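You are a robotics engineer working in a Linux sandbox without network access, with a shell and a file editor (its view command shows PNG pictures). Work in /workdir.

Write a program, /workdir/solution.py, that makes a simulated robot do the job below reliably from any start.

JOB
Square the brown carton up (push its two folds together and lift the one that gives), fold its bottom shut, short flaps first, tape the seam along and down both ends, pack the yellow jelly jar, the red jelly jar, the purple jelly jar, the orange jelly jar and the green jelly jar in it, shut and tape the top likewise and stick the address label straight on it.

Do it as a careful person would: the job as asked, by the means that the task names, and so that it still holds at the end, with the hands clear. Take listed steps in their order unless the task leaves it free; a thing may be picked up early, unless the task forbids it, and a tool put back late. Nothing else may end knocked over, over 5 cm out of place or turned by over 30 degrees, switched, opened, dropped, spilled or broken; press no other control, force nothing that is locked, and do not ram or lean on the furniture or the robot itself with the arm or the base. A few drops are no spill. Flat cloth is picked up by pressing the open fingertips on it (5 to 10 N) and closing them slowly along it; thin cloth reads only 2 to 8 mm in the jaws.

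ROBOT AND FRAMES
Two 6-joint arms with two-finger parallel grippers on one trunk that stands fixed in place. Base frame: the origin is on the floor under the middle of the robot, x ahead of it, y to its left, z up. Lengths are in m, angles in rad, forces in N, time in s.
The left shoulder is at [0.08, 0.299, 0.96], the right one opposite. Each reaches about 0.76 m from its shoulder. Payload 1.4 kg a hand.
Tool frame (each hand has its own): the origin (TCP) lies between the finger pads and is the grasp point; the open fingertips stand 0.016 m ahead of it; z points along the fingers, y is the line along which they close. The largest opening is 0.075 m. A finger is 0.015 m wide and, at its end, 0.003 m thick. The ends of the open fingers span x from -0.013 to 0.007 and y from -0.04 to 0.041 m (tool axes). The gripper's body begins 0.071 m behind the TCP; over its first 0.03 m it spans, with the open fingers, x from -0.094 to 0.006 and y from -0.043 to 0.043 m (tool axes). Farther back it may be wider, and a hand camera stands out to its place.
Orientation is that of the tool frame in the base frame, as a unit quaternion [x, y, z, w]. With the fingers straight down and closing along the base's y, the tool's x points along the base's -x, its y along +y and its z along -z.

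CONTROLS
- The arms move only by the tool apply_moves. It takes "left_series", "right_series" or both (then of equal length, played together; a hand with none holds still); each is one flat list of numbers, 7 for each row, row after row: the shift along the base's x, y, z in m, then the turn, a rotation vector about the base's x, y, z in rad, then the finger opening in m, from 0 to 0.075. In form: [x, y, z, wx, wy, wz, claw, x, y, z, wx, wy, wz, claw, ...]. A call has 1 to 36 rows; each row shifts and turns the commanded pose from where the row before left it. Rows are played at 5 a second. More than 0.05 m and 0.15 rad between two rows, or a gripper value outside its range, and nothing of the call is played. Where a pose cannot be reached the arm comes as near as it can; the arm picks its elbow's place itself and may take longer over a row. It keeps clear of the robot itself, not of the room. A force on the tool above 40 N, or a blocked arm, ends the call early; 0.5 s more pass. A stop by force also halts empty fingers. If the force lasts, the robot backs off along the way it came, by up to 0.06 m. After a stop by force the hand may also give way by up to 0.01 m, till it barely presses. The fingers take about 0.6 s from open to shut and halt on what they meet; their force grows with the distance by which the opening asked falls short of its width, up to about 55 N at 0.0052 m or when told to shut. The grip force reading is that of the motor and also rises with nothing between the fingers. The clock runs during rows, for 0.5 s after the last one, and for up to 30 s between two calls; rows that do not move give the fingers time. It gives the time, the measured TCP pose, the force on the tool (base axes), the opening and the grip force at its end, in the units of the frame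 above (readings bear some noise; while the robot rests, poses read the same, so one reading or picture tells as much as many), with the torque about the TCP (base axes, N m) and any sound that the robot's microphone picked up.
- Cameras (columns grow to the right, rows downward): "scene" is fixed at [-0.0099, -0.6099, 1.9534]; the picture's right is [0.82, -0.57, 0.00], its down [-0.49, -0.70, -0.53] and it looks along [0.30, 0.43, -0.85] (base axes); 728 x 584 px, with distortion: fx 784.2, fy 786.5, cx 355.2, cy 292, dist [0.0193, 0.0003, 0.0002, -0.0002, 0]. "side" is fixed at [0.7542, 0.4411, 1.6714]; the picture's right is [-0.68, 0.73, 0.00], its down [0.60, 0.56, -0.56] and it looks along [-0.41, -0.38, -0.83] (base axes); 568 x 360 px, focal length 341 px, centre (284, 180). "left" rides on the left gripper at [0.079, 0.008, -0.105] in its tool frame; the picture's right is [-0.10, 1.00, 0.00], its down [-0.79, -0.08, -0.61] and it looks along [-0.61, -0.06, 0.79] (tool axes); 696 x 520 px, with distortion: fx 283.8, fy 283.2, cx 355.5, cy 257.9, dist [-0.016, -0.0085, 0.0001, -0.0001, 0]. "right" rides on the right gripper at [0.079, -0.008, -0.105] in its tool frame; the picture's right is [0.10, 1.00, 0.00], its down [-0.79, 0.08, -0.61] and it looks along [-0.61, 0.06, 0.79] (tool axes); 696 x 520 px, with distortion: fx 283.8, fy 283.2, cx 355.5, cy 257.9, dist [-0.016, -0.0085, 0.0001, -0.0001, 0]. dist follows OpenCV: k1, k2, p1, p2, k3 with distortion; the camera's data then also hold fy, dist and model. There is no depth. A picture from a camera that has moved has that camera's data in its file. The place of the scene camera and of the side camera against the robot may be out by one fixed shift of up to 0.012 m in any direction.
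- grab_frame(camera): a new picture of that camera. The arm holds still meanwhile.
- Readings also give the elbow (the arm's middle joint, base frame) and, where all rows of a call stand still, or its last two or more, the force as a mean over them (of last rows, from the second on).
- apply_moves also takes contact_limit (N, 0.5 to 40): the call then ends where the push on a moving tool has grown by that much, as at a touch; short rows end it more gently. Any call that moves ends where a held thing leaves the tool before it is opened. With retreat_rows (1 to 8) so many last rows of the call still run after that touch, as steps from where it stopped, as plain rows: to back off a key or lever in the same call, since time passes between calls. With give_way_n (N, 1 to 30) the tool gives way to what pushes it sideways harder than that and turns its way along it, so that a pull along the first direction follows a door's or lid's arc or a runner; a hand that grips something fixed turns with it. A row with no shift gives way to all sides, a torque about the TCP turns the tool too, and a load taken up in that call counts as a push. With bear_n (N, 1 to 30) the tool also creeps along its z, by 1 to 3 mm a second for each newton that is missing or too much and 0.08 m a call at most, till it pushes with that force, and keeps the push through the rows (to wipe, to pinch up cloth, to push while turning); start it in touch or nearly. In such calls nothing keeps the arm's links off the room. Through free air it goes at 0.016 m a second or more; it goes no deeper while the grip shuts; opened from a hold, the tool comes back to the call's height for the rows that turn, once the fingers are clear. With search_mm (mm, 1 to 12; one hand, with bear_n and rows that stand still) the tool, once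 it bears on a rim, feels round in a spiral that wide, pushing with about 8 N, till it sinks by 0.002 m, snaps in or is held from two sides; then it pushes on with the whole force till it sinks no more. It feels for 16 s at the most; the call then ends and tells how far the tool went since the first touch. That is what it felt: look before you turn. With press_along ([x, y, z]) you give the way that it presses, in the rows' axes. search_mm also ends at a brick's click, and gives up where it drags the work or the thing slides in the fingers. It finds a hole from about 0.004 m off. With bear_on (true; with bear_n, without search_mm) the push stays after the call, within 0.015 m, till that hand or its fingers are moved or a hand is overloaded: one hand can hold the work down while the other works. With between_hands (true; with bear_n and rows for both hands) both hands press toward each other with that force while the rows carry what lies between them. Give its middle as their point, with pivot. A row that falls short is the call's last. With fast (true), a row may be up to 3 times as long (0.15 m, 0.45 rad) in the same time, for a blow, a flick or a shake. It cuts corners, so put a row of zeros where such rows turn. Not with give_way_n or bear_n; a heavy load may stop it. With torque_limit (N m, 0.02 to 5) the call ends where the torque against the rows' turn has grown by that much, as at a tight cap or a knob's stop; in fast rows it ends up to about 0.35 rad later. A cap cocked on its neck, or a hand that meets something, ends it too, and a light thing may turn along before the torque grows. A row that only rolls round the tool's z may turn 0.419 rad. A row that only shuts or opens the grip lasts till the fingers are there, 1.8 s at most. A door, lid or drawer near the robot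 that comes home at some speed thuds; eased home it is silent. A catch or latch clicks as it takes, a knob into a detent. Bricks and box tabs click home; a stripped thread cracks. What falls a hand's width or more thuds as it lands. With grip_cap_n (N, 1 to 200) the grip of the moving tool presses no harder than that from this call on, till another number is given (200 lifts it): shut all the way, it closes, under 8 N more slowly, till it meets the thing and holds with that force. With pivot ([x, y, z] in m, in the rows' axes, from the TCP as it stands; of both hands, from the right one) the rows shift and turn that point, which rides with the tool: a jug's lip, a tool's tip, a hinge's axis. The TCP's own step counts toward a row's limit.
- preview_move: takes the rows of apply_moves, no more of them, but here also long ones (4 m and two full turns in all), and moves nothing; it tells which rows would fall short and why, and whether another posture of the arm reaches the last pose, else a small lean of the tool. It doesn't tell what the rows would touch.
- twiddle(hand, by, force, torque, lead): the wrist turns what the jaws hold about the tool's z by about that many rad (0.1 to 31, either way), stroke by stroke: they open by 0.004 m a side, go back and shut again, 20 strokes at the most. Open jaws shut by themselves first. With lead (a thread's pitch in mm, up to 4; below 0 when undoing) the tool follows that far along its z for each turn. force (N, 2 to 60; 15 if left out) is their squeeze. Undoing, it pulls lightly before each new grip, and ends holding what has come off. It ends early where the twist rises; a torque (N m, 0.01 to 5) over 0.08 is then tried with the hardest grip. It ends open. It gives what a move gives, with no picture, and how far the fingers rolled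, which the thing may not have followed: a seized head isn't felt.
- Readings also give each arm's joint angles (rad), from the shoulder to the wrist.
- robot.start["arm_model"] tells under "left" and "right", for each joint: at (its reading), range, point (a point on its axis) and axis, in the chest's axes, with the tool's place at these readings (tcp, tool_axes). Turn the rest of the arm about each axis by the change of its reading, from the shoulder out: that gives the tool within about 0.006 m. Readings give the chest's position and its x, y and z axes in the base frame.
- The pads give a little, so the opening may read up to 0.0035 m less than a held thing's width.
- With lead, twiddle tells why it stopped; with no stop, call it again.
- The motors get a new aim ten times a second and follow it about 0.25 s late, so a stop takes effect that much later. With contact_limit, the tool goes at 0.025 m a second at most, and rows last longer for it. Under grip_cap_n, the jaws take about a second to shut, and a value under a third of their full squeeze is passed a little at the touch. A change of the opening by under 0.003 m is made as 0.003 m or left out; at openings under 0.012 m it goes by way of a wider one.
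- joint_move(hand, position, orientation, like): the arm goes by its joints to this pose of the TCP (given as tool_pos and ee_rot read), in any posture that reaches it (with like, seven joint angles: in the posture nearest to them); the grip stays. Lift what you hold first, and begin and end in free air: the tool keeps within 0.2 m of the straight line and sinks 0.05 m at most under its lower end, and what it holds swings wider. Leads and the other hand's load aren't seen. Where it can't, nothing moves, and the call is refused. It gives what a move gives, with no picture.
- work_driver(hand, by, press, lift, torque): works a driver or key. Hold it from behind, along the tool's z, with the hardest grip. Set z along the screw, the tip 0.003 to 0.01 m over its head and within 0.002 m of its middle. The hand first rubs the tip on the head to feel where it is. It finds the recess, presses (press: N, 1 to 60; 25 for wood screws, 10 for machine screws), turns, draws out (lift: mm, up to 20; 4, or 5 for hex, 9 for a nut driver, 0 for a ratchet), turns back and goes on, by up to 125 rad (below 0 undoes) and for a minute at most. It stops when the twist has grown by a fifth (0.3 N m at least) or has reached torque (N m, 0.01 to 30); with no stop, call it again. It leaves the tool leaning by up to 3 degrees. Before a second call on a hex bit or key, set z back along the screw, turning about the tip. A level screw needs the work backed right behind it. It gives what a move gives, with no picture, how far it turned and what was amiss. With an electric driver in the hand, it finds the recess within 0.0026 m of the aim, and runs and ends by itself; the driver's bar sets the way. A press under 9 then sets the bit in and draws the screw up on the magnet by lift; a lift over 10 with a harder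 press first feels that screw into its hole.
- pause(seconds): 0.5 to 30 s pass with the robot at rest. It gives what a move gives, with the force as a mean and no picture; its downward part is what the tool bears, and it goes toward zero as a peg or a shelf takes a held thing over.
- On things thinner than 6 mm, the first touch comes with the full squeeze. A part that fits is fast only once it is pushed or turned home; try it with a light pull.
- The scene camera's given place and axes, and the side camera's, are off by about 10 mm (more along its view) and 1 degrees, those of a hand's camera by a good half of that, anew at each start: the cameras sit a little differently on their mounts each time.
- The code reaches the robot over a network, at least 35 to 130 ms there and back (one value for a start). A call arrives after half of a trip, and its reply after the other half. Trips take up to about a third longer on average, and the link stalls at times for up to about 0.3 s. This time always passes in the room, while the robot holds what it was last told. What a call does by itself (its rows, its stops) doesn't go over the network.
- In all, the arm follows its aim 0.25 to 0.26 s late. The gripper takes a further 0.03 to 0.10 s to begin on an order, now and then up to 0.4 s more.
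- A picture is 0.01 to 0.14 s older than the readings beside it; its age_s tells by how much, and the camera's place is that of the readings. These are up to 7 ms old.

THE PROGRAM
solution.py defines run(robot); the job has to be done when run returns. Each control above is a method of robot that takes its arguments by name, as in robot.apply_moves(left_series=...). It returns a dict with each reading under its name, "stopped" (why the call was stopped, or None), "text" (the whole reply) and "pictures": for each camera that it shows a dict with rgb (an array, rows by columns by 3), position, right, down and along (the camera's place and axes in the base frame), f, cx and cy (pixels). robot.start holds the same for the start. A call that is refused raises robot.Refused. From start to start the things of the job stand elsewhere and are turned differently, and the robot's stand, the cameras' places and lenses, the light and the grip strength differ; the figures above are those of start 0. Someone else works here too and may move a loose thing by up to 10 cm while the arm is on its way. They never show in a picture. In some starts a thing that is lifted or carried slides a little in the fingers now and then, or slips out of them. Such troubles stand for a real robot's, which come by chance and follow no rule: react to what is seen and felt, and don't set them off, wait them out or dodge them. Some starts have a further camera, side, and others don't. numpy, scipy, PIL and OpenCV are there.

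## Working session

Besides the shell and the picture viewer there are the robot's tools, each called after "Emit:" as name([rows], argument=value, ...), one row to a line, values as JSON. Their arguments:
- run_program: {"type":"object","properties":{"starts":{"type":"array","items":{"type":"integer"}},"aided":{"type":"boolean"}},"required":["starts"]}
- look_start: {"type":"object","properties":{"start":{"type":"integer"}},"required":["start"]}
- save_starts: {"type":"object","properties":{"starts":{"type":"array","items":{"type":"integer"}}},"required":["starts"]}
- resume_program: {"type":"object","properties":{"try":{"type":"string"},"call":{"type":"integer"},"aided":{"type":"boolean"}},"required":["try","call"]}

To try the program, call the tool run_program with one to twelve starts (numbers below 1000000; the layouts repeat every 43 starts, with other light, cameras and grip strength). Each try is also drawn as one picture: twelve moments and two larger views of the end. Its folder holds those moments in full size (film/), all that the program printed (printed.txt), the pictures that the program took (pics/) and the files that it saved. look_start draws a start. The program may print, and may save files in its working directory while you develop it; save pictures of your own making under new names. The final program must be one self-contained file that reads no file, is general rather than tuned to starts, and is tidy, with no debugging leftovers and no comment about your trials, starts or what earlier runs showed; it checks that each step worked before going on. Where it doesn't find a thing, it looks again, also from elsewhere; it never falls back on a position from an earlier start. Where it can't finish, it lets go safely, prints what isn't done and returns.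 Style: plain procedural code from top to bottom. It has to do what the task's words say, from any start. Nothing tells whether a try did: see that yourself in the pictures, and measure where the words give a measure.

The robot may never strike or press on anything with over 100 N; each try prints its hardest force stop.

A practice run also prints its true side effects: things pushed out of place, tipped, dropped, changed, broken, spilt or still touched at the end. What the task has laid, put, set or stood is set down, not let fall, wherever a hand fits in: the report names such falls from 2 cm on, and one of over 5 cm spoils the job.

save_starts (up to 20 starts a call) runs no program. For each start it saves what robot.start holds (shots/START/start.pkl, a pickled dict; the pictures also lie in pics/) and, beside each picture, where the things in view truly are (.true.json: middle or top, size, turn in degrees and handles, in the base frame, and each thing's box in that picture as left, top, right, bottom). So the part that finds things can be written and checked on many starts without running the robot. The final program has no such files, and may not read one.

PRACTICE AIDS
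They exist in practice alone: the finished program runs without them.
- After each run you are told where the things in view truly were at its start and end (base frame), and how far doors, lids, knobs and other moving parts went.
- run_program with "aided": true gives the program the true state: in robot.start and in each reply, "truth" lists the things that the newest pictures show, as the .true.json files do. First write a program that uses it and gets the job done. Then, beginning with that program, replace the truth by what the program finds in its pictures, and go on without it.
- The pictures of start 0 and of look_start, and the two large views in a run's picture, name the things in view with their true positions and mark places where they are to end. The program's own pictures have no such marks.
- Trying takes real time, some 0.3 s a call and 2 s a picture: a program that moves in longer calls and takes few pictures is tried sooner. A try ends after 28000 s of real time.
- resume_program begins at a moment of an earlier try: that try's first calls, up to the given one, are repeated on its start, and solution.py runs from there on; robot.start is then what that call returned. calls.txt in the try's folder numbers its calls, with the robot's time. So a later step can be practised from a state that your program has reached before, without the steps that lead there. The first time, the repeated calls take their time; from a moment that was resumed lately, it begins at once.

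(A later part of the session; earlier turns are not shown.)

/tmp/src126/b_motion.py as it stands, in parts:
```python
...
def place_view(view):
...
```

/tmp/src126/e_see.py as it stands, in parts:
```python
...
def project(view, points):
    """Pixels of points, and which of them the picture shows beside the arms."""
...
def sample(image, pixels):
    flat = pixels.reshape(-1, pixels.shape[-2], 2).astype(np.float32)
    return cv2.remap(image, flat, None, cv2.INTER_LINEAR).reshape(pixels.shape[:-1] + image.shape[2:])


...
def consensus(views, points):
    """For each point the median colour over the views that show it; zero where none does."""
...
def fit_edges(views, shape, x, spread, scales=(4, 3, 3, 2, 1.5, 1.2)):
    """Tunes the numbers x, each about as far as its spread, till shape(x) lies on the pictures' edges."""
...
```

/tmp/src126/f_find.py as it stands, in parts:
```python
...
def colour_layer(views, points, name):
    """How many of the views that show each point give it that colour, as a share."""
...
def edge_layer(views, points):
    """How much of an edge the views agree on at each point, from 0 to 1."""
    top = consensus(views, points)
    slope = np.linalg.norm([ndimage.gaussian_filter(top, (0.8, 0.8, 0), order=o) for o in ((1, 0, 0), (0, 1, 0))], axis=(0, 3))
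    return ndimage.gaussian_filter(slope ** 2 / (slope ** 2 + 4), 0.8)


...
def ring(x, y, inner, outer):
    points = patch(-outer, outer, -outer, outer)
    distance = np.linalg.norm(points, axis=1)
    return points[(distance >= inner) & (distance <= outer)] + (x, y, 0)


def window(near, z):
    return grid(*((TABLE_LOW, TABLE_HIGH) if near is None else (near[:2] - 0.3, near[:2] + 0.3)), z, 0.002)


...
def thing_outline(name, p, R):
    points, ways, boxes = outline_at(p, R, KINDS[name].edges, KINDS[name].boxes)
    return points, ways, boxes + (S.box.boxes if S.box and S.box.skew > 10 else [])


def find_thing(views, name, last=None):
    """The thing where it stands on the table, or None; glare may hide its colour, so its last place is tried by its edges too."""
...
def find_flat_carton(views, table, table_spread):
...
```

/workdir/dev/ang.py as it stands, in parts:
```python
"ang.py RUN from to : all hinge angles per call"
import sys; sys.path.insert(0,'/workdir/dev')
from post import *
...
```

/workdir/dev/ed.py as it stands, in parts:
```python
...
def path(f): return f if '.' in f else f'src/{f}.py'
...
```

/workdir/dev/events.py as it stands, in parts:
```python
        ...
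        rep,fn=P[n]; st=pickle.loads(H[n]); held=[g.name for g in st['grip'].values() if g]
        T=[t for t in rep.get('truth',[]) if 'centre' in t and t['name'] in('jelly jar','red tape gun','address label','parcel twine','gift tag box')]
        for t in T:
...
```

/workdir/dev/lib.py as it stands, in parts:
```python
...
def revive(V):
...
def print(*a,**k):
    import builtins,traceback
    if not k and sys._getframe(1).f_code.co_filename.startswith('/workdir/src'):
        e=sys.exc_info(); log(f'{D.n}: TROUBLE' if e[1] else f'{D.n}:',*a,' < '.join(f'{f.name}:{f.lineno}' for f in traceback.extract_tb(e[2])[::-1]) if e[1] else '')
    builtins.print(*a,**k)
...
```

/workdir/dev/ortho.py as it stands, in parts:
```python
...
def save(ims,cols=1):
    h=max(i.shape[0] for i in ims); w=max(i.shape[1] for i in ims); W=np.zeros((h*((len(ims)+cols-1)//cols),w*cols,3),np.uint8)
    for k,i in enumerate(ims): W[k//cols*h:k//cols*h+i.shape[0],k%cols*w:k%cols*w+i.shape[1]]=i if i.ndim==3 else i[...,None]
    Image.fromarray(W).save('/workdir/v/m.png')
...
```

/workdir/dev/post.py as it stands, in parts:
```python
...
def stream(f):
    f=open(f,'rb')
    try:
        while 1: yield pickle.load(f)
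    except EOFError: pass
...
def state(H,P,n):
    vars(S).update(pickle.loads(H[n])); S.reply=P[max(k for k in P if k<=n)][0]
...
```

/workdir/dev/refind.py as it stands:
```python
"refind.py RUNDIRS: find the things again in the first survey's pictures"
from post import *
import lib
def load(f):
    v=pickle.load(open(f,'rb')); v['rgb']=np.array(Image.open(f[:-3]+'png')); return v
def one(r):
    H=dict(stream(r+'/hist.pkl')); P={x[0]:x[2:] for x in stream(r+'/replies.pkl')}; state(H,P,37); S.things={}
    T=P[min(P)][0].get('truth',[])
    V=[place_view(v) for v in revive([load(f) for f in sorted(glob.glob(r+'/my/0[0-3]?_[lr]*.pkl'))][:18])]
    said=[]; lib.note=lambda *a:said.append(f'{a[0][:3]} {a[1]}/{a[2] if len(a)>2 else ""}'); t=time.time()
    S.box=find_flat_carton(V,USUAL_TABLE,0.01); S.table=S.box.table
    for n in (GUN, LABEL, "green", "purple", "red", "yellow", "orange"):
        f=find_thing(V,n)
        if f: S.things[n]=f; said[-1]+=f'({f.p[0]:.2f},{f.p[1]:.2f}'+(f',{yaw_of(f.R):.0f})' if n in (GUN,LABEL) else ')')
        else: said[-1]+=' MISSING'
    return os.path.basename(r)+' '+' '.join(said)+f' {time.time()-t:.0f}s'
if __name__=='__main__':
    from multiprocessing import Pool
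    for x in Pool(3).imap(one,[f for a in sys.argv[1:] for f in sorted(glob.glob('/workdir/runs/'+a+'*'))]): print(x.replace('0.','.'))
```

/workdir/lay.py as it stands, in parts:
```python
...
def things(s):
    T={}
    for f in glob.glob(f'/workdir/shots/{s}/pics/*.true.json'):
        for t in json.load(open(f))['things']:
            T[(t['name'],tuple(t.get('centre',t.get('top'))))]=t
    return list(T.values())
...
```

View /workdir/v/m.png

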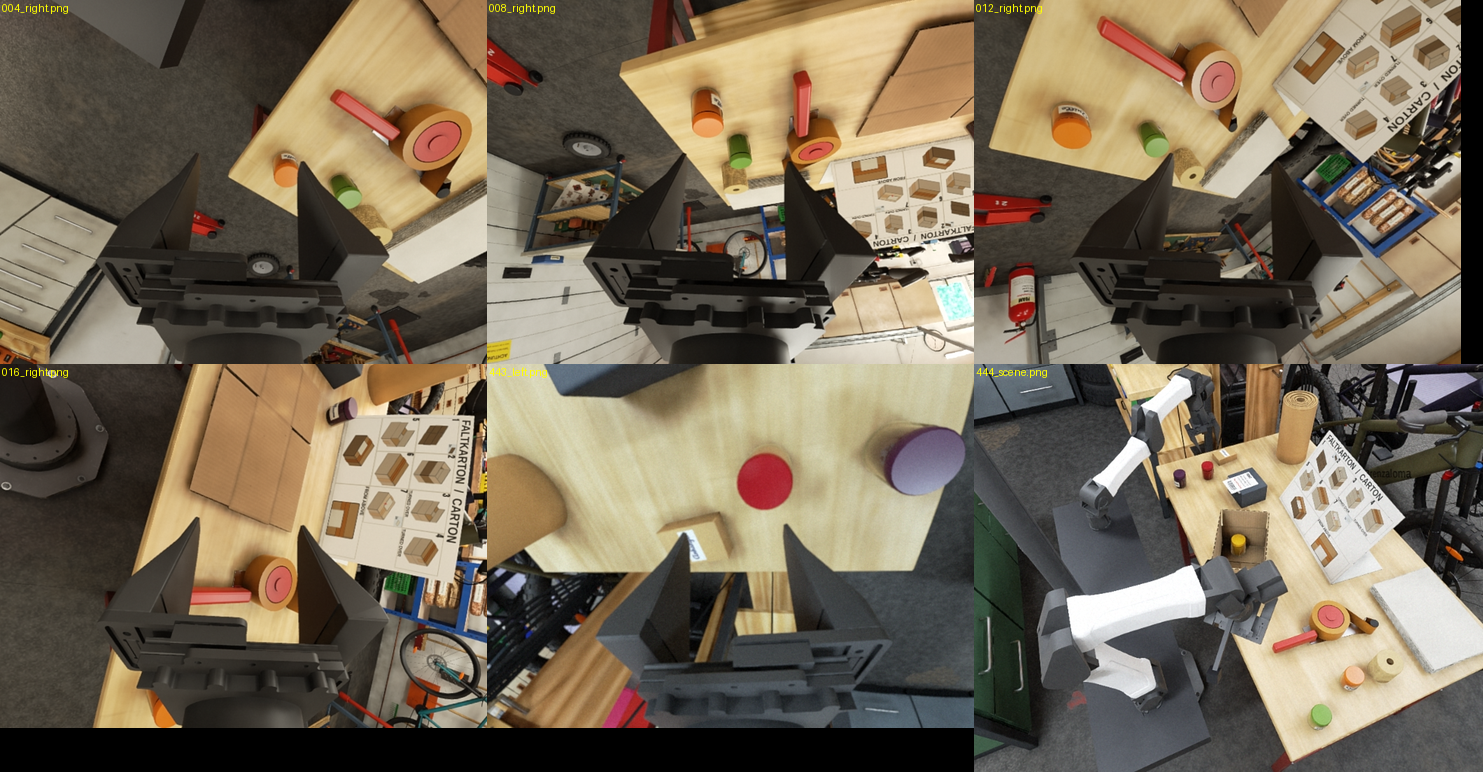

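```bash
cd /workdir; cat > /tmp/a.py <<'E'
import sys; sys.path.insert(0,'/workdir/dev')
from refind import *
r='/workdir/runs/126_start45'
H=dict(stream(r+'/hist.pkl')); P={x[0]:x[2:] for x in stream(r+'/replies.pkl')}; state(H,P,37); S.things={}
V=[place_view(v) for v in revive([load(f) for f in sorted(glob.glob(r+'/my/0[0-3]?_[lr]*.pkl'))][:18])]
lib.note=lambda *a:print(*a)
S.box=find_flat_carton(V,USUAL_TABLE,0.01); S.table=S.box.table; print(S.table)
for n in (GUN, LABEL, "green", "purple", "red", "yellow", "orange"):
    f=find_thing(V,n)
    if f: S.things[n]=f; print(n,f.p)
points=window(None,S.table+0.064)
L=[colour_layer(V,points,c) for c in ('orange','yellow')]+[edge_layer(V,points)]
top=consensus(V,points)
Image.fromarray(np.vstack([top.astype(np.uint8)]+[np.repeat((l*255).clip(0,255).astype(np.uint8)[...,None],3,2) for l in L])).save('v/m.png')
for v in V:
    for p in ((0.408,-0.485,S.table+0.065),(0.40,-0.40,S.table)):
        px,sh=project(v,np.array([p]))
        if sh[0]: print(v['hand'],p[1],(cv2.cvtColor(sample(v['smooth'],px)[None]/255,cv2.COLOR_RGB2HSV)[0,0]).round(2))
E
cd dev; python3 /tmp/a.py 2>&1 | tail -40 || true; cd ..; ls dev/v 2>/dev/null
```

```text
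flat 0.74
0.7292695926045333
tape gun 0.95 0.82
tape gun [ 0.671 -0.354  0.758]
address label 1.12 0.83
address label [0.595 0.293 0.803]
green 1.06 1.02
green [ 0.528 -0.466  0.729]
purple 0.77 0.46
purple [ 0.396 -0.494  0.73 ]
red 1.0 1.01
red [0.38  0.34  0.731]
yellow 1.08 1.07
yellow [0.424 0.466 0.73 ]
orange 0.39 0.46
Traceback (most recent call last):
  File "/tmp/a.py", line 14, in <module>
    Image.fromarray(np.vstack([top.astype(np.uint8)]+[np.repeat((l*255).clip(0,255).astype(np.uint8)[...,None],3,2) for l in L])).save('v/m.png')
    ~~~~~~~~~~~~~~~~~~~~~~~~~~~~~~~~~~~~~~~~~~~~~~~~~~~~~~~~~~~~~~~~~~~~~~~~~~~~~~~~~~~~~~~~~~~~~~~~~~~~~~~~~~~~~~~~~~~~~~~~~~~~~~~~~~^^^^^^^^^^^
FileNotFoundError: [Errno 2] No such file or directory: 'v/m.png'
```

```bash
cd /workdir; cat > /tmp/a.py <<'E'
import sys; sys.path.insert(0,'/workdir/dev')
from refind import *
def one(r):
    H=dict(stream(r+'/hist.pkl')); P={x[0]:x[2:] for x in stream(r+'/replies.pkl')}; state(H,P,37); S.things={}
    T=[t['centre'] for t in P[min(P)][0]['truth'] if t['name']=='jelly jar']
    V=[place_view(v) for v in revive([load(f) for f in sorted(glob.glob(r+'/my/0[0-3]?_[lr]*.pkl'))][:18])]
    lib.note=lambda *a:0
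    S.box=find_flat_carton(V,USUAL_TABLE,0.01); S.table=S.box.table; o=r[-10:]
    sort=KINDS['red']
    for c in T:
        best=max((fit_edges(V,lambda v: thing_outline('red',v[:3],np.eye(3)),[c[0]+dx,c[1]+dy,S.table,0],sort.spread) for dx in (-.015,0,.015) for dy in (-.015,0,.015)),key=lambda f:f[1])
        p=best[0][:3]; lid=(p+ring(0,0,0,0.018)+0.065*EZ)[None]
        sh={n:colour_layer(V,lid,n).mean() for n in JARS}; a,b=sorted(sh,key=sh.get)[::-1][:2]
        o+=f" | {a[:2]} {sh[a]:.2f} {b[:2]} {sh[b]:.2f} e{best[1]:.2f} n{sum(project(v,lid[0,:1])[1][0] for v in V)}"
    return o
from multiprocessing import Pool
for x in Pool(2).imap(one,sorted(glob.glob('/workdir/runs/12[56]_*'))): print(x.replace('0.','.'))
E
time python3 /tmp/a.py
```

```text
125_start0 | ye .80 gr .00 e.76 n7 | re .95 gr .00 e.76 n6 | pu .88 re .00 e.71 n4 | or .51 gr .00 e.75 n5 | gr .77 or .00 e.77 n5
125_start1 | ye .70 gr .00 e.78 n10 | re .96 or .00 e.70 n8 | pu .78 gr .00 e.75 n8 | or .93 gr .00 e.79 n4 | gr .86 or .00 e.74 n1
25_start12 | ye .55 gr .00 e.71 n8 | re .74 gr .00 e.68 n5 | pu .86 re .01 e.69 n7 | or .36 gr .00 e.71 n5 | gr .79 or .00 e.71 n5
25_start19 | ye .73 gr .00 e.77 n9 | re .85 gr .00 e.75 n9 | pu .88 re .00 e.76 n7 | or .45 gr .00 e.74 n2 | gr .91 or .00 e.73 n3
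25_start21 | ye .60 or .00 e.72 n9 | re .60 gr .00 e.77 n9 | pu .59 re .00 e.72 n9 | or .69 gr .00 e.74 n2 | gr .93 or .00 e.77 n4
25_start29 | ye .67 gr .00 e.73 n8 | re .93 pu .00 e.73 n6 | pu .91 re .00 e.69 n5 | or .89 gr .00 e.78 n3 | gr .78 or .00 e.67 n1
125_start3 | ye .64 gr .00 e.75 n9 | re .95 gr .00 e.78 n6 | pu .93 re .00 e.74 n4 | or .59 gr .00 e.76 n5 | gr .93 or .00 e.77 n4
25_start35 | ye .80 gr .00 e.70 n7 | re .85 or .00 e.73 n8 | pu .86 re .02 e.68 n7 | or .86 gr .00 e.74 n2 | gr .87 or .00 e.64 n2
25_start38 | ye .91 gr .00 e.73 n7 | re .94 or .00 e.73 n5 | pu .88 re .04 e.69 n5 | or .94 gr .00 e.77 n5 | gr .95 or .00 e.71 n6
125_start5 | ye .81 gr .00 e.77 n7 | re .94 gr .00 e.74 n5 | pu .93 re .02 e.69 n5 | or .94 gr .00 e.77 n5 | gr .93 or .00 e.72 n4
25_start60 | ye .94 gr .00 e.71 n4 | re .94 or .00 e.71 n7 | pu .92 re .02 e.69 n6 | or .56 gr .00 e.72 n5 | gr .89 or .00 e.71 n3
125_start8 | ye .49 gr .00 e.77 n9 | re .82 pu .02 e.73 n6 | pu .94 re .01 e.70 n6 | or .57 gr .00 e.74 n4 | gr .94 or .00 e.73 n5
26_start45 | ye .94 gr .00 e.76 n5 | re .95 gr .00 e.70 n6 | pu .43 re .13 e.67 n9 | or .95 gr .00 e.75 n5 | gr .94 or .00 e.76 n5
26_start47 | ye .92 gr .00 e.81 n6 | re .89 gr .00 e.74 n6 | pu .93 re .01 e.75 n4 | or .76 gr .00 e.76 n6 | gr .85 or .00 e.72 n5
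26_start49 | ye .78 gr .00 e.78 n8 | re .94 gr .00 e.78 n5 | pu .94 re .01 e.73 n4 | or .59 gr .00 e.77 n6 | gr .80 or .00 e.74 n5
26_start50 | ye .79 gr .00 e.73 n7 | re .83 or .00 e.73 n7 | pu .84 re .04 e.71 n5 | or .66 gr .00 e.74 n6 | gr .92 or .00 e.74 n6
26_start52 | ye .34 gr .00 e.74 n11 | re .81 gr .00 e.75 n3 | pu .74 re .01 e.70 n5 | or .52 gr .00 e.74 n5 | gr .93 or .00 e.76 n3
26_start53 | ye .66 gr .00 e.74 n8 | re .90 gr .00 e.64 n4 | pu .94 gr .00 e.69 n5 | or .30 ye .00 e.74 n4 | gr .94 or .00 e.73 n6
26_start54 | ye .75 gr .00 e.76 n10 | re .93 or .00 e.75 n8 | pu .93 re .04 e.65 n7 | or .92 gr .00 e.78 n4 | gr .87 or .00 e.72 n1
26_start56 | ye .94 gr .00 e.77 n5 | re .78 gr .00 e.74 n9 | pu .93 re .01 e.66 n6 | or .91 gr .00 e.76 n3 | gr .91 or .00 e.69 n3
26_start62 | ye .88 gr .00 e.72 n9 | re .97 or .00 e.69 n9 | pu .93 re .04 e.74 n7 | or .87 gr .00 e.68 n2 | gr .87 ye .00 e.60 n2
26_start66 | ye .72 gr .00 e.71 n5 | re .95 or .00 e.73 n6 | pu .87 re .04 e.68 n4 | or .44 ye .00 e.78 n4 | gr .75 or .00 e.75 n5
26_start72 | ye .67 gr .00 e.71 n8 | re .87 pu .00 e.71 n7 | pu .85 re .00 e.68 n5 | or .91 gr .00 e.76 n3 | gr .86 or .00 e.70 n1
26_start77 | ye .60 gr .00 e.73 n8 | re .78 pu .08 e.74 n5 | pu .72 gr .00 e.72 n4 | or .80 gr .00 e.79 n5 | gr .90 ye .00 e.75 n5
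real	6m39.288s
user	10m57.729s
sys	1m42.329s
```

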